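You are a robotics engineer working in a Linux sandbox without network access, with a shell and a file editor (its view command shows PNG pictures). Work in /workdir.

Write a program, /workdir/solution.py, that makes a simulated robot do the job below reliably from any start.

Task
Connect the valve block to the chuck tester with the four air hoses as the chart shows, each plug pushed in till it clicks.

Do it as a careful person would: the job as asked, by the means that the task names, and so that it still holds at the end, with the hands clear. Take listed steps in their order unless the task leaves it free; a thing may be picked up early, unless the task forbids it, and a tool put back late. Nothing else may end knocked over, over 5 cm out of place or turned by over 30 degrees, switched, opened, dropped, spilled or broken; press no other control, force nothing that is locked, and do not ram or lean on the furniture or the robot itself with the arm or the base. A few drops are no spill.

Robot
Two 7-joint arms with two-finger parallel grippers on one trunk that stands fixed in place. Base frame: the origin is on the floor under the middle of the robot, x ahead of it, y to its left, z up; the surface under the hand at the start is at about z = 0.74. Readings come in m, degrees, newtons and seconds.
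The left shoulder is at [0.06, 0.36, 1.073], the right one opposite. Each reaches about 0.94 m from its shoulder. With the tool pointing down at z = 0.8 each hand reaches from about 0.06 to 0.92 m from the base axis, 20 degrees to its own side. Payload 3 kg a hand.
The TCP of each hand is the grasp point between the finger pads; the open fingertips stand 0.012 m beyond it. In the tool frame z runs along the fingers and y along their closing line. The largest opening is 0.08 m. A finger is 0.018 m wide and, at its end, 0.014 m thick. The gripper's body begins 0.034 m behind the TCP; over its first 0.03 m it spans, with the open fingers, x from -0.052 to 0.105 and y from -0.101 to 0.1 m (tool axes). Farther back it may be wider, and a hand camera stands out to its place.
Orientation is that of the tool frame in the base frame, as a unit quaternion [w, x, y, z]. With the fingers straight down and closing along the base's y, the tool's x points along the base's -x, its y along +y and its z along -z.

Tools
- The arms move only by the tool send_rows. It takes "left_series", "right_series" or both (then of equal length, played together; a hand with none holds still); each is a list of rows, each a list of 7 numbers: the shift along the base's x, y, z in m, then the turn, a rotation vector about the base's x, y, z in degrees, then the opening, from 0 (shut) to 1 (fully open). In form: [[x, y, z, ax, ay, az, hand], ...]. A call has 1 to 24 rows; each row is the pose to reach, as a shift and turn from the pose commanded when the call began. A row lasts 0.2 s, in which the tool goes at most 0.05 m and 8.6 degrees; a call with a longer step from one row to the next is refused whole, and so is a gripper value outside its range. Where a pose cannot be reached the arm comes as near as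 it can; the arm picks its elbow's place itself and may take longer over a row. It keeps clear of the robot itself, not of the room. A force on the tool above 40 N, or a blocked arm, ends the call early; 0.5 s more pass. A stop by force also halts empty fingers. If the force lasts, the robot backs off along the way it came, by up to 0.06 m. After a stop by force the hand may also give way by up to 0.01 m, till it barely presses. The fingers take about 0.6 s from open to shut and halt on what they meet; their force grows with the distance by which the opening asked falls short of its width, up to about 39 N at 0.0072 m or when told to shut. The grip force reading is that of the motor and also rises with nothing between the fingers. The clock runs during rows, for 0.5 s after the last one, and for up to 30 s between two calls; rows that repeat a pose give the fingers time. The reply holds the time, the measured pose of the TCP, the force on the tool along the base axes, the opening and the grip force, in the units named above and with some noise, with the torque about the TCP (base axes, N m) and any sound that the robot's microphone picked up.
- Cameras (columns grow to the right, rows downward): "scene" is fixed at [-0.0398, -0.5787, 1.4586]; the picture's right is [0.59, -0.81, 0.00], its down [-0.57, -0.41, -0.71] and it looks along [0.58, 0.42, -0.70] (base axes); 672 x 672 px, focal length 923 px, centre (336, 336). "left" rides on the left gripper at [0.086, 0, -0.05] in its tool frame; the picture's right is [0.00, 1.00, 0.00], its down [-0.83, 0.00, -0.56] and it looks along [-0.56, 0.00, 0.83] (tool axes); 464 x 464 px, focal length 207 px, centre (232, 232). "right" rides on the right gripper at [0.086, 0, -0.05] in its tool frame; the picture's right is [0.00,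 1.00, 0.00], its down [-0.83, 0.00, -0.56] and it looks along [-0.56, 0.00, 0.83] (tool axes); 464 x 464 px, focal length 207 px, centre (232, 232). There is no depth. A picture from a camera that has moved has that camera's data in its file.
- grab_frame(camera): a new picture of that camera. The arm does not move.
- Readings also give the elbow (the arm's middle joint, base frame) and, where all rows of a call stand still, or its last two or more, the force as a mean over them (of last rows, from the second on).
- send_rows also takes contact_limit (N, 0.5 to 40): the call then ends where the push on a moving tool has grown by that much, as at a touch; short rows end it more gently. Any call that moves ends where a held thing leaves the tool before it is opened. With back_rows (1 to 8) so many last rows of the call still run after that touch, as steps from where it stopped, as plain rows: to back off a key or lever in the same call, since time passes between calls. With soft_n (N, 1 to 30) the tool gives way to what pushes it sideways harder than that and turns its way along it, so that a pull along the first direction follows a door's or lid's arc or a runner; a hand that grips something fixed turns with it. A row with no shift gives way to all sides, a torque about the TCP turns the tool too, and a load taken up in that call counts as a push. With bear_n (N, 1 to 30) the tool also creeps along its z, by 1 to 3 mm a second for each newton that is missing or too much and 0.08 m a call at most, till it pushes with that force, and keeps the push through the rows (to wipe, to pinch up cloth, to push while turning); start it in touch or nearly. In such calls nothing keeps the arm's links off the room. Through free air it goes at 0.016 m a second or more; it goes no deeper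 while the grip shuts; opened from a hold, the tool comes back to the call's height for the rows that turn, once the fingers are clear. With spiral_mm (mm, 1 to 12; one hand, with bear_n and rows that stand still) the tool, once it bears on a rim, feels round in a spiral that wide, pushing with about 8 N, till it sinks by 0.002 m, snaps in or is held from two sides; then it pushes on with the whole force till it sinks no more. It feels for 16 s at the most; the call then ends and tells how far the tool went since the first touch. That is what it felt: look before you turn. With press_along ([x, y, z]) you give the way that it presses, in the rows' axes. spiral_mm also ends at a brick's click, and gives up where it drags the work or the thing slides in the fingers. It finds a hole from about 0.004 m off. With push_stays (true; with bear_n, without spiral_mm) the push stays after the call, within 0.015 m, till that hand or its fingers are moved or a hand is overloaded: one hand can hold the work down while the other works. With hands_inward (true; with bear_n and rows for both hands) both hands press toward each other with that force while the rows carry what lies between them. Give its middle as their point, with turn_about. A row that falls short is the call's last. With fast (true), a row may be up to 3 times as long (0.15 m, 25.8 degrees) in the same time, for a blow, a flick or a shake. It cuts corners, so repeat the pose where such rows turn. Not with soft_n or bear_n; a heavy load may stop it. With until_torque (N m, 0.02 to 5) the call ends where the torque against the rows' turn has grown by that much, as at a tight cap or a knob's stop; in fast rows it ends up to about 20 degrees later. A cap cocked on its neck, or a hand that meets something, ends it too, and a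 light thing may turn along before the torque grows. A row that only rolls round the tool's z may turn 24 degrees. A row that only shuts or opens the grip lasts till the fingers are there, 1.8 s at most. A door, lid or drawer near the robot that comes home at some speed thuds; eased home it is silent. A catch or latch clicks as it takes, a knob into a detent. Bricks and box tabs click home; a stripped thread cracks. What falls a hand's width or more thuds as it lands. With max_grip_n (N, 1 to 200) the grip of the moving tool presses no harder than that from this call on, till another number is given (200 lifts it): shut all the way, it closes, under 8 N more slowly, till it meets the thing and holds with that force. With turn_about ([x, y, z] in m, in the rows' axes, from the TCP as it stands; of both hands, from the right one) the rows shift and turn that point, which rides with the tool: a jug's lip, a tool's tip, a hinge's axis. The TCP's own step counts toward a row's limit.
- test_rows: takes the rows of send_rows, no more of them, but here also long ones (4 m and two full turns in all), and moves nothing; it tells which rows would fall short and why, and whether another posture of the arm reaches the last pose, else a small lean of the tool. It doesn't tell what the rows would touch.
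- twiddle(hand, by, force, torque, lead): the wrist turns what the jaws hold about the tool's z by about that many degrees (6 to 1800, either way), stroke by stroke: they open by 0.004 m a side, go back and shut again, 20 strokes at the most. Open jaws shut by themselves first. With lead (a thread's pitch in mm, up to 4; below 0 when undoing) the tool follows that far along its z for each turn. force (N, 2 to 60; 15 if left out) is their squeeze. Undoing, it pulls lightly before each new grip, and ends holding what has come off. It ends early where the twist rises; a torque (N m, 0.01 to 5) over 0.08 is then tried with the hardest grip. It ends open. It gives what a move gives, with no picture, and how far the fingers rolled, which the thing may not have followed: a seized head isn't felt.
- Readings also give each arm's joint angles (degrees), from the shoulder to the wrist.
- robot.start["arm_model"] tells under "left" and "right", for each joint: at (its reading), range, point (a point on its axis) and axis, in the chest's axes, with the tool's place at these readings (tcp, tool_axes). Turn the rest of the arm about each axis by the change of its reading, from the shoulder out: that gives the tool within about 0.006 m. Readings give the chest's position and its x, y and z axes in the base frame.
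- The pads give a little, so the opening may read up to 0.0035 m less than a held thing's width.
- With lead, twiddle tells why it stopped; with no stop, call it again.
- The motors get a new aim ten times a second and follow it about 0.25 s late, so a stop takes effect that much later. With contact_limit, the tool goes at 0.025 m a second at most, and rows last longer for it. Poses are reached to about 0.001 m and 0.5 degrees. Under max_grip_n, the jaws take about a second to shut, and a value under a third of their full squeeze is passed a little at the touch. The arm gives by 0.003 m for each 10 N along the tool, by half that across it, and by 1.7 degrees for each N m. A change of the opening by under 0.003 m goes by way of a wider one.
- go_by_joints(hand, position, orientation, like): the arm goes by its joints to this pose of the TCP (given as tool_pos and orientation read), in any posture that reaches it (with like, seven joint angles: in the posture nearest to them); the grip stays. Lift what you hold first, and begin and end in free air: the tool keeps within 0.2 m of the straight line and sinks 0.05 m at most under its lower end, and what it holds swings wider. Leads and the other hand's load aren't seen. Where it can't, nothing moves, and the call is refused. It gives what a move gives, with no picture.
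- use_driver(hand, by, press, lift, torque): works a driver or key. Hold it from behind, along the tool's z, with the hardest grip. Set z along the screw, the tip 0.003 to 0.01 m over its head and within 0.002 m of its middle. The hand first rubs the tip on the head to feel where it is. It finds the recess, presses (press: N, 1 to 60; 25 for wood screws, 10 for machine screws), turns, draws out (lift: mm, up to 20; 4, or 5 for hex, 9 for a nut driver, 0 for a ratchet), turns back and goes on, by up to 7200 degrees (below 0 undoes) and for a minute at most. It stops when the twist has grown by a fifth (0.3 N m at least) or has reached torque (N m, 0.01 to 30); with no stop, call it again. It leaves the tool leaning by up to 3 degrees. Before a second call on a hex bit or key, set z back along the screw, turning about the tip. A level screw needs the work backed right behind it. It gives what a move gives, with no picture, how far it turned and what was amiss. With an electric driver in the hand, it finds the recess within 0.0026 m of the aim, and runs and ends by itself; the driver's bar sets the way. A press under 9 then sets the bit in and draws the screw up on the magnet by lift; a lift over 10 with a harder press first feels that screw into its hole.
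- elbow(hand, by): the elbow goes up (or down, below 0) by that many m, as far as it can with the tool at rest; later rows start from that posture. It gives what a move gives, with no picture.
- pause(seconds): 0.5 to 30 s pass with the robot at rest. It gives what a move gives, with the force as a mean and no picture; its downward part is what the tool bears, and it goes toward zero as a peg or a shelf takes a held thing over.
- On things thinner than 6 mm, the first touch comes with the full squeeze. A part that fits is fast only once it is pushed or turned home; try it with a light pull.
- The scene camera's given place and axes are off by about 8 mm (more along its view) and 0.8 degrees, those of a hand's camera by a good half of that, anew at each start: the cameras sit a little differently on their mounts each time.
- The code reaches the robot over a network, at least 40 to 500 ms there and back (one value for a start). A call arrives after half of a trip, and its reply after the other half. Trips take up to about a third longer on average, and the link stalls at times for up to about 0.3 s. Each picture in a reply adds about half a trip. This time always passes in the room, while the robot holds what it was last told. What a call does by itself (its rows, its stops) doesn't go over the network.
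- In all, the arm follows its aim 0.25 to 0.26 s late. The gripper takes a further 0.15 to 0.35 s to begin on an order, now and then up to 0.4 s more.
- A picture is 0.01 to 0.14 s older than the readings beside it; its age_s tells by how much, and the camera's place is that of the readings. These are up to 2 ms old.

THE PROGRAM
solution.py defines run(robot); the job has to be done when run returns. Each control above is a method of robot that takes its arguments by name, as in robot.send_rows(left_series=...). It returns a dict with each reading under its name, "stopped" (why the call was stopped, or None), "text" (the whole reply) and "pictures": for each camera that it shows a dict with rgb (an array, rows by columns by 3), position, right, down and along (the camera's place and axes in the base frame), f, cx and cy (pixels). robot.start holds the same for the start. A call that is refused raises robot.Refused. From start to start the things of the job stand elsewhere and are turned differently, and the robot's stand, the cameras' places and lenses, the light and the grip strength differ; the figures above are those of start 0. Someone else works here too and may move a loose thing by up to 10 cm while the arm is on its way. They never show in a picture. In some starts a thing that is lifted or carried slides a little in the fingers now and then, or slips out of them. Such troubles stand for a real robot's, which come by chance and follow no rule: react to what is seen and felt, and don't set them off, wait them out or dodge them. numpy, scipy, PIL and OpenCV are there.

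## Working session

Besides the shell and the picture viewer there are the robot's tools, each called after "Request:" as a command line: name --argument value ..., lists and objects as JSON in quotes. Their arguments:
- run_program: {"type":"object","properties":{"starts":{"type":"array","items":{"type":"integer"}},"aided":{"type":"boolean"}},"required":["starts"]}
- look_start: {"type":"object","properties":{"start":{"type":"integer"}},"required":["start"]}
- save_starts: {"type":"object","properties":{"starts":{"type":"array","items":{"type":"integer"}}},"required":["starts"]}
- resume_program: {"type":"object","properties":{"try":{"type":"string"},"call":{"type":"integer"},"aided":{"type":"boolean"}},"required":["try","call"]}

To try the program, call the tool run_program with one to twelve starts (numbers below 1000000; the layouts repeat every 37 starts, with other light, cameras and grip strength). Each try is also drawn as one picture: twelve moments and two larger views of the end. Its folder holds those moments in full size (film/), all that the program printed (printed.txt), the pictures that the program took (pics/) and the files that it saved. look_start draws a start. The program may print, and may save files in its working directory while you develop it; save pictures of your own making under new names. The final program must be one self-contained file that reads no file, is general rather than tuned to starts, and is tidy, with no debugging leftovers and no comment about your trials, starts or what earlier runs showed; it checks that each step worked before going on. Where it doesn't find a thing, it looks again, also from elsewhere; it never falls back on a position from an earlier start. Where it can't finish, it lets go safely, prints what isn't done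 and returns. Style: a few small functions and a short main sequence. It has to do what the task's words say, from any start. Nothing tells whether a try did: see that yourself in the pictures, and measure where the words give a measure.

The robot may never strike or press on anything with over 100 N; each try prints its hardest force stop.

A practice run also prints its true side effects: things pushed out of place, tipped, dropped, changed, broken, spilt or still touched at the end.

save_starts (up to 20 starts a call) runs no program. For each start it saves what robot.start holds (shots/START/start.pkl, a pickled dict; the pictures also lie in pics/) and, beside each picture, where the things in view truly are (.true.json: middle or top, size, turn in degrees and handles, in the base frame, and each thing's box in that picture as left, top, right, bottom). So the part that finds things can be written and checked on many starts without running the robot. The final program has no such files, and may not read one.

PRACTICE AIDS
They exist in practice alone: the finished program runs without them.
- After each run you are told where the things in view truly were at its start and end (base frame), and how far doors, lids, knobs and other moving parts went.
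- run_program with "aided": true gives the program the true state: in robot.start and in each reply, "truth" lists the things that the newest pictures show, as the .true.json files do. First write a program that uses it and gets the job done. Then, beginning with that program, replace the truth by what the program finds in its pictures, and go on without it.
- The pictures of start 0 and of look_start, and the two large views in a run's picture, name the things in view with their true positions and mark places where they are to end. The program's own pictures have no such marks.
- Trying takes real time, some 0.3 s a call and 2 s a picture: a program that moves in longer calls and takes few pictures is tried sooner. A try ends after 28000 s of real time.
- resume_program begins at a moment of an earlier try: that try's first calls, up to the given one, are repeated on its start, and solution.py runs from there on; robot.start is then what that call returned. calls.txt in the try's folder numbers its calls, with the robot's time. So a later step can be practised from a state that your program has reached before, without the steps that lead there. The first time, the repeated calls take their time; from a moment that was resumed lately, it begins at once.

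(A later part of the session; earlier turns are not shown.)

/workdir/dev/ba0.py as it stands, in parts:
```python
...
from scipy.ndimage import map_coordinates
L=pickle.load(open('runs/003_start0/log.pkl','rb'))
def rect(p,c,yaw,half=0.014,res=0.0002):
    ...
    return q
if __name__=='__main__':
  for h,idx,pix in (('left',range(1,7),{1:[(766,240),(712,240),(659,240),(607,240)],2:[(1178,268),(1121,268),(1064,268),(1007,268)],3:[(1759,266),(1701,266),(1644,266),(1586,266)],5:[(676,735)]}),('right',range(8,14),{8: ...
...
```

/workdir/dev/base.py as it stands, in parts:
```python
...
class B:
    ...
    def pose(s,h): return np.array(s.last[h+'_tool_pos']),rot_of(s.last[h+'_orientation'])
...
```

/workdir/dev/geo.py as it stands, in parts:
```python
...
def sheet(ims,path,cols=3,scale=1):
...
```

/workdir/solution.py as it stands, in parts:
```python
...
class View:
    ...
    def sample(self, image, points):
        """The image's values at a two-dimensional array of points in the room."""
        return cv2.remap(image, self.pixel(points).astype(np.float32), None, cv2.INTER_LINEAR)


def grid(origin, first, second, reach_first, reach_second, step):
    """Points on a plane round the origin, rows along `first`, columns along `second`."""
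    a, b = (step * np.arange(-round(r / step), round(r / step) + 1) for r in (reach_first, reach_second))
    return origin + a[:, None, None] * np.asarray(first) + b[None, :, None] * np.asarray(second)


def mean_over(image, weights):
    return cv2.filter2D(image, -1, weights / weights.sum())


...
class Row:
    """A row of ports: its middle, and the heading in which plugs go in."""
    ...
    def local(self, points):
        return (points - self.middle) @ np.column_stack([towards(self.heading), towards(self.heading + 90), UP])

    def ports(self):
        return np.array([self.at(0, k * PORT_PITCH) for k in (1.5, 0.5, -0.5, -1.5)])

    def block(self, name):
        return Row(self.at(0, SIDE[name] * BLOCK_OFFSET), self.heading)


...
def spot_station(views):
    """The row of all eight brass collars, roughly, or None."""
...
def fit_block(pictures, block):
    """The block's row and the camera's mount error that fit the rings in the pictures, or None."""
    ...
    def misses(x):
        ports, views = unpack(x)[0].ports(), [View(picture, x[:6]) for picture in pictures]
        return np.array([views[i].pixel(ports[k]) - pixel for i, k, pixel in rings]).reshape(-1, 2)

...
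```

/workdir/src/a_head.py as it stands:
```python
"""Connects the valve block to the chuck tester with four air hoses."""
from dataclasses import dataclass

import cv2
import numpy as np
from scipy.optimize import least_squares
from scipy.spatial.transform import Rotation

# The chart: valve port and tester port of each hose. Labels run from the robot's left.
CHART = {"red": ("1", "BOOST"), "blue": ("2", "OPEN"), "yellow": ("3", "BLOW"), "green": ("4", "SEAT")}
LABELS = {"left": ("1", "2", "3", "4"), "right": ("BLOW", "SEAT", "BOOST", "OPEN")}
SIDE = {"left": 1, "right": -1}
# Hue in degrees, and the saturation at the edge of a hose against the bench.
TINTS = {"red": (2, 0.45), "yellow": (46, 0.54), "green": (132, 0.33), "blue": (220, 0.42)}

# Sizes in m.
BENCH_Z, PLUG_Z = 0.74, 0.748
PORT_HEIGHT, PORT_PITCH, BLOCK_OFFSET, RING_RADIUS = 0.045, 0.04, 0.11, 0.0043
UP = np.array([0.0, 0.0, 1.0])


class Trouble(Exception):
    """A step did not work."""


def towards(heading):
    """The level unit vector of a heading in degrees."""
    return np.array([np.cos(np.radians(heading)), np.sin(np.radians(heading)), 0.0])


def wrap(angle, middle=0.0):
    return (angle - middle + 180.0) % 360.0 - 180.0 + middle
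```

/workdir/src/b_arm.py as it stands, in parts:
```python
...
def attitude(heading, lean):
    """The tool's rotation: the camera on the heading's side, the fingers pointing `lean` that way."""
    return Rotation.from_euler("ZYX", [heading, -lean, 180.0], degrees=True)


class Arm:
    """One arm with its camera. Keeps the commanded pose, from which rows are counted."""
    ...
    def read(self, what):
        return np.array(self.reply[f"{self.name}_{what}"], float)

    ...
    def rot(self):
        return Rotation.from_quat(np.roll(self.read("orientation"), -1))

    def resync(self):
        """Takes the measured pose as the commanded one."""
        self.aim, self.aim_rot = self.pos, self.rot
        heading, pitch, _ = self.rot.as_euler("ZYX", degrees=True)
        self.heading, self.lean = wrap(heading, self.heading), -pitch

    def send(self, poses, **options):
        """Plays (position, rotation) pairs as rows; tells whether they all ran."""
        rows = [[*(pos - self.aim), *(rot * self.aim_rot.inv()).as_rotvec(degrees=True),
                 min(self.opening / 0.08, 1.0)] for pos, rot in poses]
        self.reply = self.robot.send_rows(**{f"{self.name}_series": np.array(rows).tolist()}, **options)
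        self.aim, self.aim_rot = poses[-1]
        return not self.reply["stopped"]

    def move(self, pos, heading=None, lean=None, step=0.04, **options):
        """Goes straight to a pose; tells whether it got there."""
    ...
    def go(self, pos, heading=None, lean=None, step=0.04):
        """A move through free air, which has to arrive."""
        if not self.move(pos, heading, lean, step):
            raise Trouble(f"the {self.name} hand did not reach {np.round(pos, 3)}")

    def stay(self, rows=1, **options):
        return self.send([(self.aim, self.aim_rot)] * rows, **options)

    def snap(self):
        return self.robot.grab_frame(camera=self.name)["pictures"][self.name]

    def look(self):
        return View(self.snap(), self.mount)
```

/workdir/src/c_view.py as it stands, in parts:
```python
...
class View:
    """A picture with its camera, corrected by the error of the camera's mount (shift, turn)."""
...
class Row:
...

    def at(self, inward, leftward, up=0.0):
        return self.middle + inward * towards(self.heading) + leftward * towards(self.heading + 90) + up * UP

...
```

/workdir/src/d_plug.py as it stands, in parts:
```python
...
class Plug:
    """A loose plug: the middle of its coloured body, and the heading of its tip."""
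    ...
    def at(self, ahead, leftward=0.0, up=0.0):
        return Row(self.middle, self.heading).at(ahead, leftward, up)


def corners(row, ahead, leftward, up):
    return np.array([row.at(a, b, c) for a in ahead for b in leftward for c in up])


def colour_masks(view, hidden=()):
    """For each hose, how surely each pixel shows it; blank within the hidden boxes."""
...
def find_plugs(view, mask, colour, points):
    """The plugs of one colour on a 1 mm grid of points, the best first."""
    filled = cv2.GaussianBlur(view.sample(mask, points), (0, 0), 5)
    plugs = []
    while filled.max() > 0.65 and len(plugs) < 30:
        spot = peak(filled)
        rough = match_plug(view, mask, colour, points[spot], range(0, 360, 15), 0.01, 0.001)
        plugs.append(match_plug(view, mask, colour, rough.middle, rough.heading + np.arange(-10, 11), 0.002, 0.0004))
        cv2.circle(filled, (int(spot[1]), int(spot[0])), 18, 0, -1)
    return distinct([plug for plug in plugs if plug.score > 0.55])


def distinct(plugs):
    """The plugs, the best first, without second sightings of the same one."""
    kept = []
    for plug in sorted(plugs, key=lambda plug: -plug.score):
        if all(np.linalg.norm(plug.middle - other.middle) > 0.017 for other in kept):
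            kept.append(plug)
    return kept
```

```bash
cd /workdir && python - <<'E'
s=open('src/d_plug.py').read()
s=s.replace("plug.score > 0.55","plug.score > 0.62").replace("> 0.017 for other","> 0.055 for other")
open('src/d_plug.py','w').write(s)
s=open('src/a_head.py').read()
s=s.replace("from dataclasses import dataclass","from collections import Counter\nfrom dataclasses import dataclass")
s=s.replace("UP = np","TIP_AHEAD, GRIP_LEAN, RAKE_LEAN = 0.030, 30.0, -15.0\nUP = np")
open('src/a_head.py','w').write(s)
E
cat > src/e_bench.py <<'E'
# ---------------------------------------------------------------- the bench

def box_points(*spans):
    return np.stack(np.meshgrid(*(np.linspace(a, b, int((b - a) / 0.016) + 2) for a, b in spans)), -1).reshape(-1, 3)


# The gripper in its own axes: fingers, body, rear box, camera, wrist.
HAND = np.vstack([box_points((-0.009, 0.009), (-0.03, 0.03), (-0.034, 0.012)),
                  box_points((-0.018, 0.018), (-0.101, 0.101), (-0.105, -0.034)),
                  box_points((-0.052, -0.028), (-0.018, 0.018), (-0.081, -0.043)),
                  box_points((0.07, 0.105), (-0.014, 0.014), (-0.068, -0.036)),
                  box_points((-0.05, 0.05), (-0.1, 0.1), (-0.2, -0.105))[::3]])

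# What stands at the row of ports: from how far inward, half width, top over the ports.
STANDING = ((0.0, 0.18, 0.012), (0.011, 0.197, 0.039), (0.018, 0.19, 0.068), (0.06, 0.6, 0.07), (0.11, 0.6, 0.3))


class Bench:
    """What is known about the work: the blocks, the seated plugs and what did not work."""

    def __init__(self, station):
        self.station, self.blocks = station, {}
        self.seated, self.misses, self.raked = set(), Counter(), []

    def port(self, colour, name):
        label = CHART[colour][name == "right"]
        return Row(self.blocks[name].ports()[LABELS[name].index(label)], self.station.heading)

    def open_ends(self):
        return [(colour, name) for colour in CHART for name in SIDE if (colour, name) not in self.seated]

    def masks(self, view):
        """The colour masks without the blocks and the seated plugs."""
        hidden = [corners(self.station, (0, 0.07), (-0.19, 0.19), (-0.012, 0.07))]
        hidden += [corners(self.port(*end), (-0.033, 0), (-0.011, 0.011), (-0.01, 0.01)) for end in self.seated]
        return colour_masks(view, hidden)

    def has_room(self, pos, heading, lean, filled=None, margin=0.005):
        """Whether the gripper stays clear of the blocks, the chart and the plugs in the filled ports."""
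        inward, leftward, up = self.station.local(pos + attitude(heading, lean).apply(HAND)).T
        boxes = [(front, 0.0, half, top) for front, half, top in STANDING]
        boxes += [(-0.038, self.station.local(self.port(*end).middle)[1], 0.01, 0.01)
                  for end in (self.seated if filled is None else filled)]
        return not any(np.any((inward > front - margin) & (abs(leftward - middle) < half + margin) & (up < top + 0.002))
                       for front, middle, half, top in boxes)


def survey(arms):
    """Finds the two blocks, and with them each camera's mount error."""
    for x, y, z in ((0.45, -0.05, 1.02), (0.42, -0.15, 1.06), (0.48, 0.05, 1.06)):
        for arm in arms.values():
            arm.go([x, y + 0.22 * arm.side, z], lean=-8)
        station = spot_station([arm.look() for arm in arms.values()])
        if station:
            break
    else:
        raise Trouble("the blocks were not found")
    bench = Bench(station)
    for arm in arms.values():
        park(arm, bench)
    for arm in arms.values():
        bench.blocks[arm.name], arm.mount = measure_block(arm, station.block(arm.name))
        park(arm, bench)
    left, right = bench.blocks["left"].middle, bench.blocks["right"].middle
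    bench.station = Row((left + right) / 2, np.degrees(np.arctan2(right[0] - left[0], left[1] - right[1])))
    return bench


def measure_block(arm, block):
    """Looks at a block from five sides, and again from shifted places if that does not fit."""
    for back, higher in ((0, 0), (0.012, 0.015), (0.02, -0.005)):
        pictures = []
        for inward, outward, up, turn, lean in ((-0.04, 0, 0.10, 205, -5), (-0.05, 0, 0.065, 180, -18),
                                                (-0.05, 0, 0.07, 150, -15), (-0.115, -0.03, 0.06, 85, 15),
                                                (-0.15, 0, 0.06, 0, 30)):
            arm.go(block.at(inward - back, outward * arm.side, up + higher), block.heading + turn * arm.side, lean)
            arm.stay()
            pictures.append(arm.snap())
        fit = fit_block(pictures, block)
        if fit:
            return fit
        arm.go(block.at(-0.13, 0, 0.15), block.heading + 180 * arm.side, 0)
    raise Trouble(f"the ports of the {arm.name} block were not found")


def park(arm, bench, inward=0.0, outward=0.0, turn=0.0):
    """Goes up to the place from which the hand's camera overlooks its half of the bench."""
    if arm.aim[2] < 0.86:
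        arm.go(np.r_[arm.aim[:2], 0.86])
    arm.go(bench.station.at(inward - 0.13, (0.26 + outward) * arm.side, 0.215),
           bench.station.heading + (180 - turn) * arm.side, 10)


def overlook(arms, bench):
    """Both parked hands' views with their masks, and the loose plugs by colour and block."""
    sights, found = {}, {colour: [] for colour in CHART}
    for arm in arms.values():
        view = arm.look()
        sights[arm.name] = view, masks = view, bench.masks(view)
        points = bench_grid(bench.station, -0.14, 0.19 * arm.side, 0.2, 0.27, 0.001)
        for colour in {colour for colour, _ in bench.open_ends()}:
            found[colour] += find_plugs(view, masks[colour], colour, points)
    plugs = {}
    for colour in CHART:
        ends = [end for end in bench.open_ends() if end[0] == colour]
        seen = sorted(distinct(found[colour])[:len(ends)], key=lambda plug: -bench.station.local(plug.middle)[1])
        if len(seen) < len(ends) and seen and bench.station.local(seen[0].middle)[1] < 0:
            ends.reverse()
        plugs.update(zip(ends, seen))
    return sights, plugs


def bench_grid(station, inward, leftward, reach_inward, reach_leftward, step):
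    return grid(station.at(inward, leftward, PLUG_Z - station.middle[2]), towards(station.heading),
                towards(station.heading + 90), reach_inward, reach_leftward, step)


E
cat > src/f_work.py <<'E'
# ---------------------------------------------------------------- the steps

def grip_place(plug):
    """The TCP's place for gripping a lying plug, the fingertips just over the bench."""
    return plug.at(-0.002, 0, BENCH_Z + 0.0162 - plug.middle[2])


def can_grip(bench, end, plug, filled=None):
    heading = wrap(plug.heading - bench.station.heading, 90 * SIDE[end[1]]) * SIDE[end[1]]
    return -40 < heading < 225 and bench.has_room(grip_place(plug), plug.heading, GRIP_LEAN, filled)


def clutter(sight, plug):
    """How much of the ground for the two fingers is taken by hoses."""
    view, masks = sight
    return max(view.sample(sum(masks.values()), grid(plug.at(-0.002, 0.0195 * side), towards(plug.heading),
                                                     towards(plug.heading + 90), 0.012, 0.007, 0.001)).mean()
               for side in (1, -1))


def touch_down(arm, place):
    """Lowers the fingers gently to a place, or onto what lies there."""
    arm.go(place + 0.022 * UP)
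    arm.stay()
    arm.move(place + (arm.aim - arm.pos) * [0.5, 0.5, 0], step=0.004, contact_limit=5)


def rake(arm, bench, sight, plug):
    """Draws a plug away from the blocks, with the fingers behind it or round its hose."""
    view, masks = sight
    station, heading = bench.station, bench.station.heading + 180 * arm.side
    points = bench_grid(station, *station.local(plug.middle)[:2], 0.16, 0.16, 0.002)
    ahead, aside, _ = grid(np.zeros(3), [1, 0, 0], [0, 1, 0], 0.03, 0.03, 0.002).transpose(2, 0, 1)
    fingers = (abs(ahead) < 0.011) & (abs(aside) > 0.01) & (abs(aside) < 0.028)
    caught = (ahead < 0.005) & (ahead > -0.022) & (abs(aside) < 0.01)
    own, any_hose = view.sample(masks[plug.colour], points), view.sample(sum(masks.values()), points)
    distance = np.linalg.norm(points - plug.at(-0.008), axis=2)
    costs = distance + 0.25 * mean_over(any_hose, fingers * 1.0) + (mean_over(own, caught * 1.0) < 0.15)
    for earlier in bench.raked:
        costs += 0.05 * (np.linalg.norm(points - earlier, axis=2) < 0.012)
    order = [k for k in np.argsort(costs, axis=None) if costs.flat[k] < 1]
    spots = (points.reshape(-1, 3)[k] + (BENCH_Z + 0.0155 - PLUG_Z) * UP for k in order)
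    spot = next((spot for spot in spots if bench.has_room(spot, heading, RAKE_LEAN)), None)
    if spot is None:
        raise Trouble(f"there is no way to get at the {plug.colour} hose")
    bench.raked.append(np.r_[spot[:2], PLUG_Z])
    way = max(station.local(plug.middle)[0] + 0.145, 0.03) + 0.5 * np.linalg.norm((spot - plug.middle)[:2])
    way = min(way, station.local(spot)[0] + 0.25)
    arm.opening = 0.024
    arm.go(spot + 0.12 * UP, heading, RAKE_LEAN)
    touch_down(arm, spot)
    arm.grip(0.0)
    arm.move(arm.aim - way * towards(station.heading), step=0.005, contact_limit=12)
    arm.grip(0.024)


def pick_up(arm, bench, plug):
    """Grips a plug after a close look; returns where its middle is in the tool's axes."""
    arm.opening = 0.05
    arm.go(grip_place(plug) + 0.10 * UP, wrap(plug.heading, bench.station.heading + 90 * arm.side), GRIP_LEAN)
    arm.stay()
    view = arm.look()
    points = bench_grid(bench.station, *bench.station.local(plug.middle)[:2], 0.03, 0.03, 0.001)
    seen = find_plugs(view, bench.masks(view)[plug.colour], plug.colour, points)
    if not seen or not can_grip(bench, (plug.colour, arm.name), seen[0]):
        raise Trouble(f"the {plug.colour} plug is not to be had where it lay")
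    plug = seen[0]
    arm.opening = 0.024
    arm.go(grip_place(plug) + 0.06 * UP, wrap(plug.heading, bench.station.heading + 90 * arm.side))
    touch_down(arm, grip_place(plug))
    arm.grip(0.0)
    if not arm.holds():
        arm.grip(0.055)
        raise Trouble(f"the fingers did not get the {plug.colour} plug")
    return arm.rot.inv().apply(plug.middle - arm.pos) * [1, 0, 1]


def carry(arm, bench, port, held):
    """Brings the held plug before its port, as low as there is room for."""
    arm.go(arm.aim + 0.045 * UP, step=0.015)
    arm.snap()
    goal = port.at(-0.11, 0, 0.015)
    for rise in (0.0, 0.03, 0.06):
        way = np.linspace(np.r_[arm.aim, arm.heading], np.r_[goal, port.heading], 15)
        if all(bench.has_room(pose[:3] + rise * UP, pose[3], GRIP_LEAN) for pose in way):
            break
    if rise:
        arm.go(arm.aim + rise * UP, step=0.015)
    arm.go(goal + rise * UP, port.heading, step=0.02)
    arm.go(port.at(-TIP_AHEAD - 0.012) - attitude(port.heading, GRIP_LEAN).apply(held), step=0.015)
    arm.stay()
    arm.snap()
    if not arm.holds():
        raise Trouble("the plug slipped out of the fingers")


def push_in(arm, port, held):
    """Feels the plug into its port, pushes it home and tries it with a light pull."""
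    inward = towards(port.heading)
    start = port.at(-TIP_AHEAD - 0.003) - arm.rot.apply(held)
    arm.go(start + 0.5 * (arm.aim - arm.pos))
    arm.stay(bear_n=20, spiral_mm=6, press_along=inward.tolist())
    clicked = "snap" in str(arm.reply.get("heard"))
    arm.resync()
    depth = port.local(arm.pos + arm.rot.apply(held))[0] + TIP_AHEAD
    arm.move(arm.aim - 0.004 * inward, step=0.001)
    pull = arm.read("wrist_force") @ inward
    if not (depth > 0.011 and pull > 4):
        raise Trouble("the plug did not click in")
    arm.go(arm.aim + 0.003 * inward)
    arm.grip(0.024)


def let_go(arm, bench, sight, colour):
    """Lays what the hand holds on a free part of the bench."""
    if arm.holds():
        station = bench.station
        if station.local(arm.aim)[0] > -0.1:
            arm.move(arm.aim - 0.04 * towards(station.heading), step=0.01)
        spots = [Plug(colour, station.at(inward, outward * arm.side, PLUG_Z - station.middle[2]),
                      station.heading + 45 * arm.side, 1.0)
                 for outward in (0.16, 0.2, 0.12) for inward in (-0.15, -0.18, -0.21)]
        spot = min(spots, key=lambda spot: round(clutter(sight, spot), 1))
        arm.go(np.r_[arm.aim[:2], max(arm.aim[2], 0.8)])
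        arm.go(grip_place(spot) + 0.04 * UP, spot.heading, GRIP_LEAN, step=0.02)
        touch_down(arm, grip_place(spot))
    arm.grip(max(arm.opening, 0.024))


# ---------------------------------------------------------------- the job

def effort(bench, sights, plugs, end):
    """How awkward it is to take this plug next."""
    colour, name = end
    other = colour, "left" if name == "right" else "right"
    cost = 4 * clutter(sights[name], plugs[end]) + 0.5 * bench.misses[end]
    if other in plugs:
        cost += 0.3 + 5 * max(np.linalg.norm(plugs[other].middle - bench.port(*end).middle) - 0.4, 0)
    return cost + 3 * abs(bench.station.local(bench.port(*end).middle)[1])


def work(arms, bench, sights, plugs):
    """Does one step: draws a plug away from the blocks, or puts one into its port."""
    every_port = [(colour, name) for colour in CHART for name in SIDE]
    stuck = [end for end in plugs if not can_grip(bench, end, plugs[end], None if bench.seated else every_port)]
    if stuck and (len(stuck) == len(plugs) or min(bench.misses[end] for end in stuck) < 3):
        end = min(stuck, key=lambda end: (bench.misses[end], bench.station.local(plugs[end].middle)[0]))
    else:
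        end = min(set(plugs) - set(stuck), key=lambda end: effort(bench, sights, plugs, end))
    arm, plug, port = arms[end[1]], plugs[end], bench.port(*end)
    bench.misses[end] += 1
    try:
        if end in stuck:
            rake(arm, bench, sights[arm.name], plug)
        else:
            held = pick_up(arm, bench, plug)
            carry(arm, bench, port, held)
            push_in(arm, port, held)
            bench.seated.add(end)
    except Trouble as trouble:
        print(f"Trying again: {trouble}.")
        let_go(arm, bench, sights[arm.name], plug.colour)
    park(arm, bench)


def run(robot):
    arms = {name: Arm(robot, name) for name in SIDE}
    bench = survey(arms)
    for _ in range(30):
        if not bench.open_ends():
            break
        sights, plugs = overlook(arms, bench)
        if not plugs:
            break
        work(arms, bench, sights, plugs)
    print("Not plugged in:", bench.open_ends())
E
python - <<'E'
s=open('/workdir/src/b_arm.py').read()
s=s.replace('''    def snap(self):''','''    def grip(self, opening):
        self.opening = opening
        self.stay(3)

    def holds(self):
        """Whether the fingers are shut on something as wide as a plug."""
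        return self.opening == 0 and 0.0135 < self.read("width") < 0.0195

    def snap(self):''')
open('/workdir/src/b_arm.py','w').write(s)
E
cat > src/z_debug.py <<'E'


# ================================================================ DEBUG (not in the final file)
import pickle as _pk, traceback as _tb
_LOG, _F = [], open("log.txt", "w")
def _say(*a): print(*a, file=_F, flush=True)
def _r(x, k=1000): return np.round(np.asarray(x, float) * k, 1).tolist()
_N = [0, 0]
class _Robot:
    def __init__(self, robot): self._robot, self.start, self.Refused = robot, robot.start, robot.Refused
    def __getattr__(self, name):
        def call(**kw):
            r = getattr(self._robot, name)(**kw); _N[0] += 1
            if name == "grab_frame": return r
            h = "left" if "left_series" in kw or kw.get("hand") == "left" else "right"
            opt = {k: v for k, v in kw.items() if "series" not in k}
            if name != "test_rows":
                _say(f"   #{_N[0]} t{r.get('clock')} {name[:4]} {h[0]} n{len(kw.get(h + '_series', []))} pos{_r(r[h + '_tool_pos'])} F{r[h + '_wrist_force']} w{r[h + '_width']} j{np.round(r[h + '_joint angles']).astype(int).tolist()}", opt or "", r.get("heard") or "", r["stopped"] or "")
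            if "spiral_mm" in kw: _say("      ", r["text"][:600].replace("\n", " | "))
            return r
        return call
_snap = Arm.snap
_TAG = ["start"]
def _snap2(self):
    p = _snap(self); _N[1] += 1
    _LOG.append(dict(tag=_TAG[-1], n=_N[0], arm=self.name, pic={k: (cv2.imencode(".png", np.asarray(v))[1] if k == "rgb" else v) for k, v in p.items()}, mount=self.mount, pos=self.pos, rot=self.rot.as_quat(), width=self.read("width"), info=dict(_INFO)))
    return p
Arm.snap = _snap2
_INFO = {}
def _wrap(name):
    f = globals()[name]
    def g(*a, **k):
        arm = next((x for x in a if isinstance(x, Arm)), None); plug = next((x for x in a if isinstance(x, Plug)), None)
        bench = next((x for x in a if isinstance(x, Bench)), None)
        if bench: _INFO.update(station=(bench.station.middle, bench.station.heading), seated=list(bench.seated), blocks={n: (b.middle, b.heading) for n, b in bench.blocks.items()})
        if plug: _INFO.update(colour=plug.colour)
        _say(f"{name} @{_N[0]}", arm.name if arm else "", f"{plug.colour} {_r(bench.station.local(plug.middle)[:2])} h{plug.heading} s{plug.score:.2f}" if plug and bench else "")
        _TAG.append(name)
        if name == "rake": _S.append(f"rake:{plug.colour[0]}{arm.name[0].upper()}")
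        if name == "pick_up": _S.append(f"{plug.colour[0]}{arm.name[0].upper()}")
        try:
            r = f(*a, **k)
        except Trouble as t:
            _say(f"!! {name}: {t}"); _S.append(f"!{name}@{_N[0]}"); raise
        finally: _TAG.pop()
        if name == "pick_up": _say("   held", _r(r)); _INFO.update(held=r)
        if name == "overlook": _say("   ", " ".join(f"{c[0]}{n[0].upper()}{np.round(bench.station.local(p.middle)[:2] * 1000).astype(int).tolist()}h{p.heading % 360}s{p.score:.2f}" for (c, n), p in r[1].items()))
        return r
    globals()[name] = g
_S = []
for _n in ("rake", "pick_up", "carry", "push_in", "let_go", "overlook", "measure_block", "check"):
    if _n in globals(): _wrap(_n)
_run = run
def run(robot):
    try: _run(_Robot(robot))
    except Exception: _say(_tb.format_exc()); print(_tb.format_exc()[-400:])
    finally:
        _pk.dump(_LOG, open("log.pkl", "wb")); print(" ".join(_S)); _say("SUMMARY", " ".join(_S))
E
cat > build.sh <<'E'
#!/bin/bash
cd /workdir; cat src/[a-g]_*.py > solution.py; [ "$1" = final ] || cat src/z_debug.py >> solution.py; python -m py_compile solution.py
E
chmod +x build.sh; ./build.sh; wc -l solution.py
```

```text
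676 solution.py
```

Request:
run_program --starts '[0]'

```text
start 0: the program ran to its end; ended at 224 s after 125 calls; force stops 1, the hardest at 40 N; side effects: at green hose a is still touched; picture: runs/011_start0/film.png
truly, at the start (base frame, m): red air hose middle [0.536, -0.126, 0.744]; red hose plug middle [0.54, 0.12, 0.748], turned -168.0 degrees; red hose plug middle [0.532, -0.371, 0.748], turned -164.0 degrees; blue air hose middle [0.313, -0.094, 0.744]; blue hose plug middle [0.326, -0.339, 0.748], turned -167.0 degrees; yellow air hose middle [0.478, -0.021, 0.744]; yellow hose plug middle [0.508, 0.222, 0.748], turned -168.0 degrees; yellow hose plug middle [0.447, -0.265, 0.748], turned -169.0 degrees; green air hose middle [0.421, -0.14, 0.744]; green hose plug middle [0.401, 0.105, 0.748], turned -163.0 degrees; green hose plug middle [0.441, -0.384, 0.748], turned -162.0 degrees; hose chart middle [0.792, -0.141, 0.873], turned -96.0 degrees; brass height sleeve middle [0.49, -0.56, 0.794], turned -90.0 degrees
truly, at the end (base frame, m): red air hose middle [0.514, -0.121, 0.744]; red hose plug middle [0.54, 0.119, 0.748], turned 111.0 degrees; red hose plug middle [0.415, -0.34, 0.748], turned 145.0 degrees; blue air hose middle [0.313, -0.094, 0.744]; blue hose plug middle [0.298, 0.151, 0.748], turned -164.0 degrees; blue hose plug middle [0.326, -0.339, 0.748], turned -167.0 degrees; yellow air hose middle [0.447, -0.023, 0.744]; yellow hose plug middle [0.414, 0.213, 0.748], turned -159.0 degrees; yellow hose plug middle [0.408, -0.262, 0.748], turned 156.0 degrees; green air hose middle [0.374, -0.181, 0.757]; green hose plug middle [0.466, -0.008, 0.792], turned -99.0 degrees; green hose plug middle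 [0.398, -0.418, 0.748], turned -172.0 degrees; brass height sleeve middle [0.49, -0.56, 0.794], turned -90.0 degrees; round anvil middle [0.37, -0.56, 0.757], turned -90.0 degrees; hose chart middle [0.792, -0.141, 0.873], turned -96.0 degrees; anvil holder middle [0.37, -0.56, 0.747], turned -90.0 degrees
n.py", line 599, in work
    carry(arm, bench, port, held)
    ~~~~~^^^^^^^^^^^^^^^^^^^^^^^^
  File "solution.py", line 660, in g
    r = f(*a, **k)
  File "solution.py", line 532, in carry
    arm.go(port.at(-TIP_AHEAD - 0.012) - attitude(port.heading, GRIP_LEAN).apply(held), step=0.015)
           ~~~~~~~^^^^^^^^^^^^^^^^^^^^
TypeError: Row.at() missing 1 required positional argument: 'leftward'

rake:yR rake:yL rake:rR rake:rL rake:rL rake:rL gL
```

```bash
cd /workdir && ls runs/011_start0 && sed -n '/^overlook/,$p' runs/011_start0/log.txt | cut -c1-210 | sed 's/ j\[[^]]*\]//' | head -120
cat > dev/show.py <<'E'
import sys,pickle; sys.path.insert(0,'dev'); sys.path.insert(0,'.')
import geo,os,numpy as np,cv2
src=''.join(open(f).read() for f in sorted(__import__('glob').glob('src/[a-g]_*.py')))
exec(src)
def load(d):
    L=pickle.load(open(d+'/log.pkl','rb'))
    for e in L: e['pic']['rgb']=cv2.imdecode(e['pic']['rgb'],cv2.IMREAD_UNCHANGED); e['view']=View(e['pic'],e['mount'])
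    return L
def maps(L,step=0.0015):
    O=[e for e in L if e['tag']=='overlook']; ims=[]
    for a,b in zip(O[::2],O[1::2]):
        st=Row(*a['info']['station'])
        im=np.hstack([e['view'].sample(e['view'].rgb,grid(st.at(-0.125,0.19*SIDE[e['arm']],-0.037),[-1,0,0],[0,-1,0],0.195,0.19,step)) for e in (a,b)])
        cv2.putText(im,f"@{a['n']}",(3,14),0,.5,(255,255,255)); ims.append(im)
    return ims
if __name__=='__main__':
    L=load(sys.argv[1]); what=sys.argv[2]
    lo,hi=(int(x) for x in sys.argv[3:5]) if len(sys.argv)>3 else (0,1e9)
    L=[e for e in L if lo<=e['n']<=hi]
    if what=='maps': geo.sheet(maps(L,0.0017),'v/a.png',cols=4)
    else:
        ims=[]
        for e in L:
            if e['tag'] in what.split(','):
                im=e['pic']['rgb'][120:400,92:372].copy(); cv2.putText(im,f"{e['tag']}@{e['n']}",(3,14),0,.5,(255,255,255)); ims.append(im)
        geo.sheet(ims,'v/a.png',cols=6)
E
python dev/show.py runs/011_start0 maps
```

```text
calls.txt
film
film.png
log.pkl
log.txt
pics
printed.txt
solution.py
overlook @42  
    rL[-30, 175]h86s0.90 rR[-38, -308]h269s0.88 bL[-270, 206]h92s0.95 bR[-244, -275]h272s0.94 yL[-62, 278]h80s0.84 yR[-122, -200]h261s0.92 gL[-169, 160]h94s0.96 gR[-130, -321]h273s0.91
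rake @44 right yellow [-122.0, -200.0] h261 s0.92
   #45 t75.6 send r n4 pos[468.1, -254.3, 875.5] F[-0.8, -0.6, -0.1] w0.0241   
   #46 t77.2 send r n3 pos[467.5, -254.6, 779.6] F[-1.1, 0.5, 0.3] w0.0241   
   #47 t78.1 send r n1 pos[467.8, -254.8, 779.5] F[0.0, -0.1, 0.8] w0.0241   
   #48 t80.1 send r n6 pos[467.5, -255.5, 755.5] F[0.1, 0.4, -0.9] w0.0241 {'contact_limit': 5}  
   #49 t81.8 send r n3 pos[467.4, -255.3, 755.6] F[-0.9, 0.1, 0.2] w0.0002   
   #50 t84.3 send r n9 pos[427.5, -255.2, 755.8] F[1.8, -0.5, 1.9] w0.0002 {'contact_limit': 12}  
   #51 t86.1 send r n3 pos[426.7, -255.9, 755.7] F[-0.2, 0.8, -0.5] w0.0238   
   #52 t87.8 send r n3 pos[426.5, -254.8, 858.6] F[0.5, 0.0, 0.1] w0.0238   
   #53 t90.6 send r n4 pos[439.7, -321.9, 999.1] F[0.0, -0.8, 0.6] w0.0238   
overlook @53  
    rL[-30, 175]h86s0.90 rR[-38, -308]h268s0.89 bL[-270, 206]h93s0.96 bR[-244, -275]h272s0.93 yL[-63, 274]h81s0.85 yR[-162, -196]h254s0.91 gL[-169, 159]h95s0.94 gR[-151, -320]h281s0.92
rake @55 left yellow [-62.8, 274.1] h81 s0.85
   #56 t96.5 send l n4 pos[530.7, 208.5, 876.8] F[0.1, -0.2, 0.1] w0.0239   
   #57 t97.8 send l n3 pos[529.8, 208.4, 778.8] F[-0.1, -0.3, 0.3] w0.0239   
   #58 t98.8 send l n1 pos[529.6, 208.4, 778.9] F[-0.3, 1.1, 0.0] w0.0239   
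   #59 t100.7 send l n6 pos[531.1, 205.5, 755.6] F[-0.8, -1.3, 0.0] w0.0239 {'contact_limit': 5}  
   #60 t102.5 send l n3 pos[531.2, 205.7, 755.4] F[-0.3, -0.5, 0.5] w0.0   
   #61 t107.0 send l n19 pos[435.9, 204.4, 756.5] F[0.3, 0.0, 1.7] w0.0 {'contact_limit': 12}  
   #62 t108.7 send l n3 pos[435.8, 204.2, 756.4] F[0.3, 0.4, 0.2] w0.0242   
   #63 t110.2 send l n3 pos[435.7, 207.1, 860.7] F[0.3, -0.3, 0.1] w0.0242   
   #64 t112.0 send l n4 pos[441.8, 202.4, 998.7] F[-0.8, -0.8, -0.1] w0.0242   
overlook @64  
    rL[-30, 174]h86s0.90 rR[-38, -307]h269s0.89 bL[-271, 206]h93s0.95 bR[-244, -275]h272s0.93 yL[-154, 269]h110s0.91 yR[-162, -196]h253s0.91 gL[-169, 159]h94s0.95 gR[-151, -320]h281s0.93
rake @66 right red [-37.6, -307.4] h269 s0.89
   #67 t117.7 send r n5 pos[549.8, -365.5, 874.8] F[-0.2, 0.9, 0.9] w0.0238   
   #68 t119.0 send r n3 pos[549.4, -364.7, 779.9] F[-0.7, 0.3, 0.4] w0.0238   
   #69 t120.0 send r n1 pos[549.3, -364.7, 780.1] F[-0.1, -0.6, 0.5] w0.0238   
   #70 t121.9 send r n6 pos[552.7, -365.3, 755.6] F[-0.7, -0.5, -0.1] w0.0238 {'contact_limit': 5}  
   #71 t123.7 send r n3 pos[552.5, -365.3, 755.4] F[0.4, 0.7, -0.8] w0.0   
   #72 t126.8 send r n12 pos[494.4, -365.6, 755.4] F[0.1, 0.2, 0.8] w0.0 {'contact_limit': 12}  
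   #73 t129.9 send r n12 pos[435.2, -364.8, 755.7] F[-1.0, -0.1, -0.4] w0.0 {'contact_limit': 12}  
   #74 t131.7 send r n3 pos[435.3, -364.8, 755.7] F[0.1, 0.7, -0.5] w0.0241   
   #75 t133.5 send r n3 pos[437.0, -366.5, 860.2] F[-1.0, 0.2, 0.6] w0.0241   
   #76 t135.0 send r n4 pos[441.8, -318.6, 1000.7] F[-0.4, 0.1, -0.8] w0.0241   
overlook @76  
    rL[-30, 173]h87s0.89 rR[-152, -276]h231s0.93 bL[-270, 206]h92s0.95 bR[-244, -276]h272s0.95 yL[-154, 269]h110s0.91 yR[-161, -197]h253s0.90 gL[-169, 159]h95s0.94 gR[-178, -322]h265s0.94
rake @78 left red [-30.0, 173.4] h87 s0.89
   #79 t141.0 send l n5 pos[529.3, 118.5, 875.0] F[-0.7, 0.5, -0.4] w0.0242   
   #80 t142.3 send l n3 pos[527.8, 119.7, 777.3] F[0.4, 0.6, -0.7] w0.0242   
   #81 t143.2 send l n1 pos[527.8, 119.6, 777.4] F[-0.1, 0.2, -0.1] w0.0242   
   #82 t144.9 send l n6 pos[528.5, 118.2, 766.7] F[0.6, 0.3, 0.4] w0.0242 {'contact_limit': 5}  stopped in row 5 (left hand): the force on the tool changed by as much as was aske
   #83 t146.0 send l n3 pos[529.2, 118.7, 767.0] F[0.4, -0.4, -0.3] w0.008   stopped in row 1 (left hand): the force on the tool passed its limit at 40 N (the readings are from a
   #84 t149.3 send l n13 pos[467.4, 119.7, 766.9] F[0.7, 0.4, 0.4] w0.0002 {'contact_limit': 12}  
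   #85 t152.5 send l n12 pos[409.6, 118.6, 768.1] F[0.3, -0.3, 0.9] w0.0002 {'contact_limit': 12}  
   #86 t154.2 send l n3 pos[409.2, 118.8, 767.2] F[-0.4, -0.6, 0.5] w0.0241   
   #87 t155.6 send l n3 pos[407.0, 116.5, 860.9] F[-0.1, -0.9, -0.1] w0.0241   
   #88 t157.3 send l n5 pos[438.2, 202.3, 1000.0] F[-0.9, -0.4, 0.4] w0.0241   
overlook @88  
    rL[-30, 174]h87s0.88 rR[-152, -276]h231s0.93 bL[-271, 206]h92s0.96 bR[-244, -275]h272s0.95 yL[-154, 269]h110s0.93 yR[-161, -197]h253s0.90 gL[-173, 158]h96s0.95 gR[-177, -322]h265s0.93
rake @90 left red [-29.6, 174.0] h87 s0.88
   #91 t163.0 send l n5 pos[530.7, 117.9, 874.2] F[-0.1, -0.1, 0.9] w0.0241   
   #92 t164.3 send l n3 pos[530.0, 119.7, 777.7] F[-0.4, -0.2, 0.1] w0.0241   
   #93 t165.3 send l n1 pos[530.4, 120.2, 777.2] F[-0.3, 0.2, -0.1] w0.0241   
   #94 t167.0 send l n6 pos[530.1, 119.4, 767.4] F[-0.9, 0.9, 1.0] w0.0241 {'contact_limit': 5}  stopped in row 5 (left hand): the force on the tool changed by as much as was
   #95 t168.7 send l n3 pos[530.1, 119.3, 767.4] F[0.5, -0.2, -0.8] w0.0   
   #96 t172.1 send l n13 pos[467.0, 119.2, 767.7] F[-0.1, 0.3, -0.3] w0.0 {'contact_limit': 12}  
   #97 t175.2 send l n12 pos[409.4, 118.7, 766.7] F[-1.5, -0.4, 0.4] w0.0 {'contact_limit': 12}  
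   #98 t176.9 send l n3 pos[409.5, 118.7, 766.7] F[0.0, 0.6, -1.1] w0.0242   
   #99 t178.3 send l n3 pos[406.9, 117.8, 857.4] F[1.0, -0.2, -0.1] w0.0242   
   #100 t180.0 send l n5 pos[439.3, 200.8, 1005.6] F[-0.8, 0.0, 0.4] w0.0242   
overlook @100  
    rL[-30, 174]h87s0.88 rR[-152, -276]h231s0.93 bL[-271, 206]h93s0.95 bR[-244, -276]h272s0.95 yL[-154, 269]h110s0.92 yR[-161, -197]h253s0.90 gL[-173, 158]h95s0.95 gR[-177, -322]h265s0.94
rake @102 left red [-29.6, 174.0] h87 s0.88
   #103 t185.8 send l n5 pos[531.5, 130.3, 874.2] F[0.1, 0.6, 1.0] w0.0242   
   #104 t187.2 send l n3 pos[531.8, 127.1, 776.6] F[-0.7, 0.5, 0.8] w0.0242   
   #105 t188.1 send l n1 pos[532.0, 127.3, 776.8] F[-0.2, 0.3, -0.4] w0.0242   
   #106 t189.7 send l n6 pos[532.0, 129.8, 767.6] F[0.6, -0.2, 0.2] w0.0242 {'contact_limit': 5}  stopped in row 5 (left hand): the force on the tool changed by as much as wa
   #107 t191.5 send l n3 pos[532.0, 129.8, 767.7] F[0.3, 0.0, 0.6] w0.0001   
   #108 t194.8 send l n13 pos[467.9, 131.0, 767.4] F[0.4, -0.8, -0.5] w0.0001 {'contact_limit': 12}  
   #109 t197.9 send l n12 pos[407.8, 131.1, 767.6] F[0.1, 0.5, -0.1] w0.0001 {'contact_limit': 12}  
   #110 t199.7 send l n3 pos[407.9, 131.1, 767.6] F[-0.3, -0.6, 0.9] w0.0241   
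   #111 t201.0 send l n3 pos[406.7, 129.3, 859.3] F[0.2, -0.3, -0.1] w0.0241   
   #112 t202.8 send l n5 pos[437.5, 201.5, 1000.6] F[0.0, -0.2, -0.7] w0.0241   
overlook @112  
    rL[-29, 174]h86s0.88 rR[-152, -276]h231s0.93 bL[-270, 206]h92s0.95 bR[-244, -276]h272s0.95 yL[-154, 269]h110s0.92 yR[-161, -197]h253s0.90 gL[-173, 158]h96s0.94 gR[-177, -322]h265s0.94
pick_up @114 left green [-173.0, 158.4] h96 s0.94
   #115 t209.8 send l n12 pos[394.8, 99.0, 856.2] F[-0.3, 0.2, 0.1] w0.0503   
   #116 t210.8 send l n1 pos[394.9, 99.2, 856.1] F[0.5, 0.4, 1.0] w0.0503   
   #118 t212.9 send l n2 pos[396.2, 98.9, 816.4] F[0.6, 0.4, 0.4] w0.0237   
   #119 t213.9 send l n1 pos[397.2, 100.1, 777.0] F[-0.9, 0.6, 0.1] w0.0237   
   #120 t214.8 send l n1 pos[397.1, 100.0, 777.1] F[0.2, 0.7, -0.4] w0.0237   
   #121 t216.7 send l n6 pos[396.1, 96.4, 755.8] F[0.2, -0.5, 0.1] w0.0237 {'contact_limit': 5}  
   #122 t218.5 send l n3 pos[396.3, 96.6, 755.4] F[-0.4, 0.0, -0.1] w0.017   
   held [-1.7, 0.0, 7.6]
carry @122 left 
   #123 t220.0 send l n4 pos[396.0, 96.0, 800.9] F[0.4, -0.4, -0.3] w0.017   
   #125 t224.0 send l n13 pos[459.1, -7.5, 799.5] F[0.9, 1.2, -0.7] w0.017   
Traceback (most recent call last):
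  File "solution.py", line 673, in run
    try: _run(_Robot(robot))
         ~~~~^^^^^^^^^^^^^^^
  File "solution.py", line 617, in run
    work(arms, bench, sights, plugs)
    ~~~~^^^^^^^^^^^^^^^^^^^^^^^^^^^^
  File "solution.py", line 599, in work
    carry(arm, bench, port, held)
    ~~~~~^^^^^^^^^^^^^^^^^^^^^^^^
  File "solution.py", line 660, in g
    r = f(*a, **k)
  File "solution.py", line 532, in carry
    arm.go(port.at(-TIP_AHEAD - 0.012) - attitude(port.heading, GRIP_LEAN).apply(held), step=0.015)
           ~~~~~~~^^^^^^^^^^^^^^^^^^^^
TypeError: Row.at() missing 1 required positional argument: 'leftward'

SUMMARY rake:yR rake:yL rake:rR rake:rL rake:rL rake:rL gL
```

View /workdir/v/a.png

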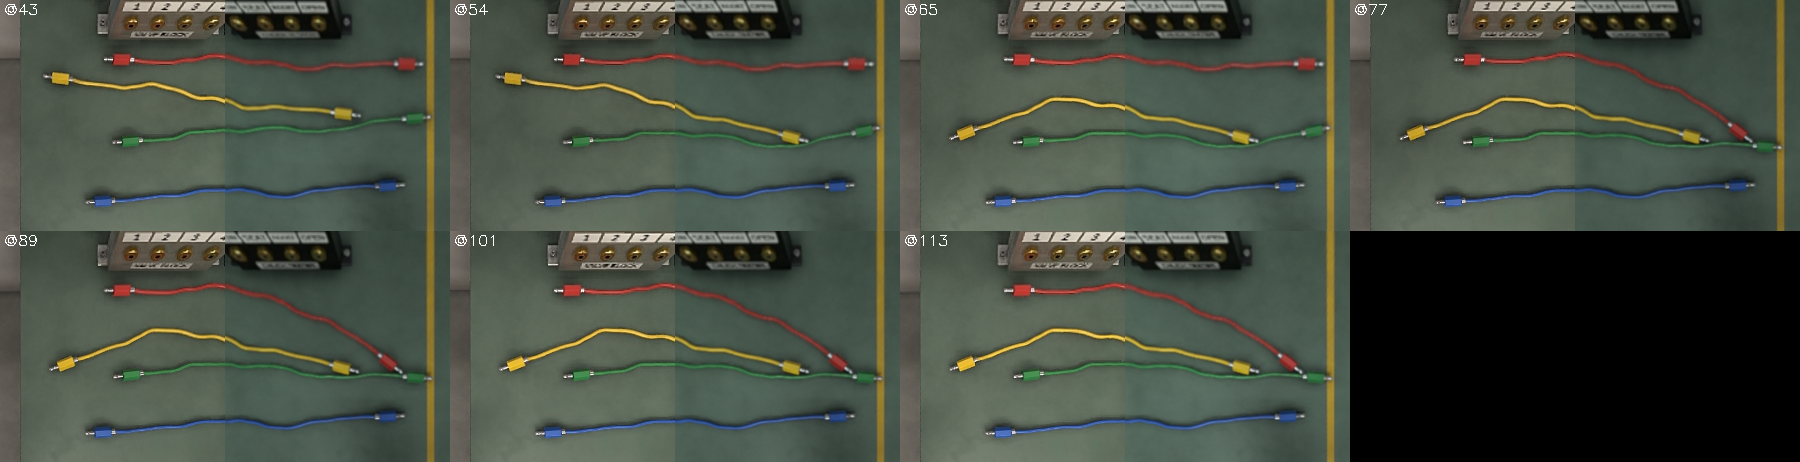

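```bash
cd /workdir && python - <<'E'
s=open('src/c_view.py').read()
s=s.replace("def at(self, inward, leftward, up=0.0):","def at(self, inward, leftward=0.0, up=0.0):")
open('src/c_view.py','w').write(s)
s=open('src/f_work.py').read()
a=s.index("def rake("); b=s.index("def pick_up(")
s=s[:a]+'''def rake_spot(bench, sight, plug, heading):
    """Where the shut fingers best come down: behind the plug, on it, or behind or on its hose."""
    view, masks = sight
    station, inward = bench.station, towards(bench.station.heading)
    points = bench_grid(station, *station.local(plug.middle)[:2], 0.2, 0.2, 0.004)
    hose = points[view.sample(masks[plug.colour], points) > 0.8]
    others = sum(mask for colour, mask in masks.items() if colour != plug.colour)
    choices = [(0.0, plug.at(-0.014) + 0.019 * inward, 0.0)]
    choices += [(0.03 - shift, plug.at(-0.004) + shift * inward, 0.014) for shift in (0.008, 0.004, 0.0, -0.004)]
    choices += [(extra + np.linalg.norm(point - plug.middle), point + shift * inward, 0.0)
                for extra, shift in ((0.0, 0.012), (0.1, 0.002)) for point in hose
                if np.linalg.norm(point - plug.middle) > 0.024]

    def cost(choice):
        base, spot, _ = choice
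        taken = view.sample(others, grid(spot, inward, towards(station.heading + 90), 0.009, 0.014, 0.002)).mean()
        return base + 0.15 * taken + sum(0.04 for earlier in bench.raked if np.linalg.norm(spot - earlier) < 0.012)

    for _, spot, level in sorted(choices, key=cost):
        place = np.r_[spot[:2], BENCH_Z + 0.0145 + level]
        if bench.has_room(place, heading, RAKE_LEAN):
            bench.raked.append(spot)
            return place
    raise Trouble(f"there is no way to get at the {plug.colour} hose")


def rake(arm, bench, sight, plug):
    """Draws a plug towards the robot, to where there is room to grip it."""
    station, heading = bench.station, bench.station.heading + 180 * arm.side
    place = rake_spot(bench, sight, plug, heading)
    way = max(station.local(plug.middle)[0] + 0.15, 0.03) + 0.3 * np.linalg.norm((place - plug.middle)[:2])
    way = min(way, station.local(place)[0] + 0.22)
    arm.opening = 0.0
    arm.go(place + 0.12 * UP, heading, RAKE_LEAN)
    touch_down(arm, place)
    path = [arm.aim - part * way * towards(station.heading) for part in np.clip(np.linspace(-0.1, 1, 23), 0, 1)]
    arm.send([(pos, arm.aim_rot) for pos in path], bear_n=6, press_along=[0, 0, -1], contact_limit=20)
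    arm.resync()


'''+s[b:]
open('src/f_work.py','w').write(s)
s=open('src/z_debug.py').read()
s=s.replace("""F{r[h + '_wrist_force']}""","""e{_r(r[h + '_tool_pos'] - _AIM[0])} F{r[h + '_wrist_force']}""").replace("_N = [0, 0]\n","""_N = [0, 0]; _AIM = [np.zeros(3)]
_send = Arm.send
def _send2(self, poses, **o):
    _AIM[0] = poses[-1][0]; return _send(self, poses, **o)
Arm.send = _send2
""").replace('r["stopped"] or "")','(r["stopped"] or "")[:70])')
open('src/z_debug.py','w').write(s)
E
./build.sh
```

```text
(no output)
```

Request:
run_program --starts '[0]'

```text
start 0: the program ran to its end; ended at 641 s after 378 calls; force stops 5, the hardest at 40 N; side effects: none; picture: runs/012_start0/film.png
truly, at the start (base frame, m): red air hose middle [0.536, -0.126, 0.744]; red hose plug middle [0.54, 0.12, 0.748], turned -168.0 degrees; red hose plug middle [0.532, -0.371, 0.748], turned -164.0 degrees; blue air hose middle [0.313, -0.094, 0.744]; blue hose plug middle [0.326, -0.339, 0.748], turned -167.0 degrees; yellow air hose middle [0.478, -0.021, 0.744]; yellow hose plug middle [0.508, 0.222, 0.748], turned -168.0 degrees; yellow hose plug middle [0.447, -0.265, 0.748], turned -169.0 degrees; green air hose middle [0.421, -0.14, 0.744]; green hose plug middle [0.401, 0.105, 0.748], turned -163.0 degrees; green hose plug middle [0.441, -0.384, 0.748], turned -162.0 degrees; hose chart middle [0.792, -0.141, 0.873], turned -96.0 degrees; brass height sleeve middle [0.49, -0.56, 0.794], turned -90.0 degrees
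truly, at the end (base frame, m): red air hose middle [0.457, -0.046, 0.763]; red hose plug middle [0.56, 0.11, 0.785], turned 91.0 degrees; red hose plug middle [0.56, -0.19, 0.785], turned 90.0 degrees; blue air hose middle [0.455, -0.08, 0.765]; blue hose plug middle [0.56, 0.07, 0.785], turned -20.0 degrees; blue hose plug middle [0.56, -0.23, 0.785], turned -104.0 degrees; yellow air hose middle [0.434, -0.045, 0.767]; yellow hose plug middle [0.56, 0.03, 0.785], turned 35.0 degrees; yellow hose plug middle [0.56, -0.11, 0.785], turned 59.0 degrees; green air hose middle [0.435, -0.085, 0.762]; green hose plug middle [0.56, -0.01, 0.785], turned 2.0 degrees; green hose plug middle [0.56, -0.15, 0.785], turned -103.0 degrees; brass height sleeve middle [0.49, -0.56, 0.794], turned -90.0 degrees; round anvil middle [0.37, -0.56, 0.757], turned -90.0 degrees; anvil holder middle [0.37, -0.56, 0.747], turned -90.0 degrees; hose chart middle [0.792, -0.141, 0.873], turned -96.0 degrees
Not plugged in: []
rake:yR rake:yL rake:rR rake:rL rake:yR rake:rL rake:rL gL bL bR yL gR rR yR rake:rL rake:rL rake:rL rake:rL rake:rL rake:rL rake:rL rake:rL rake:rL rL
```

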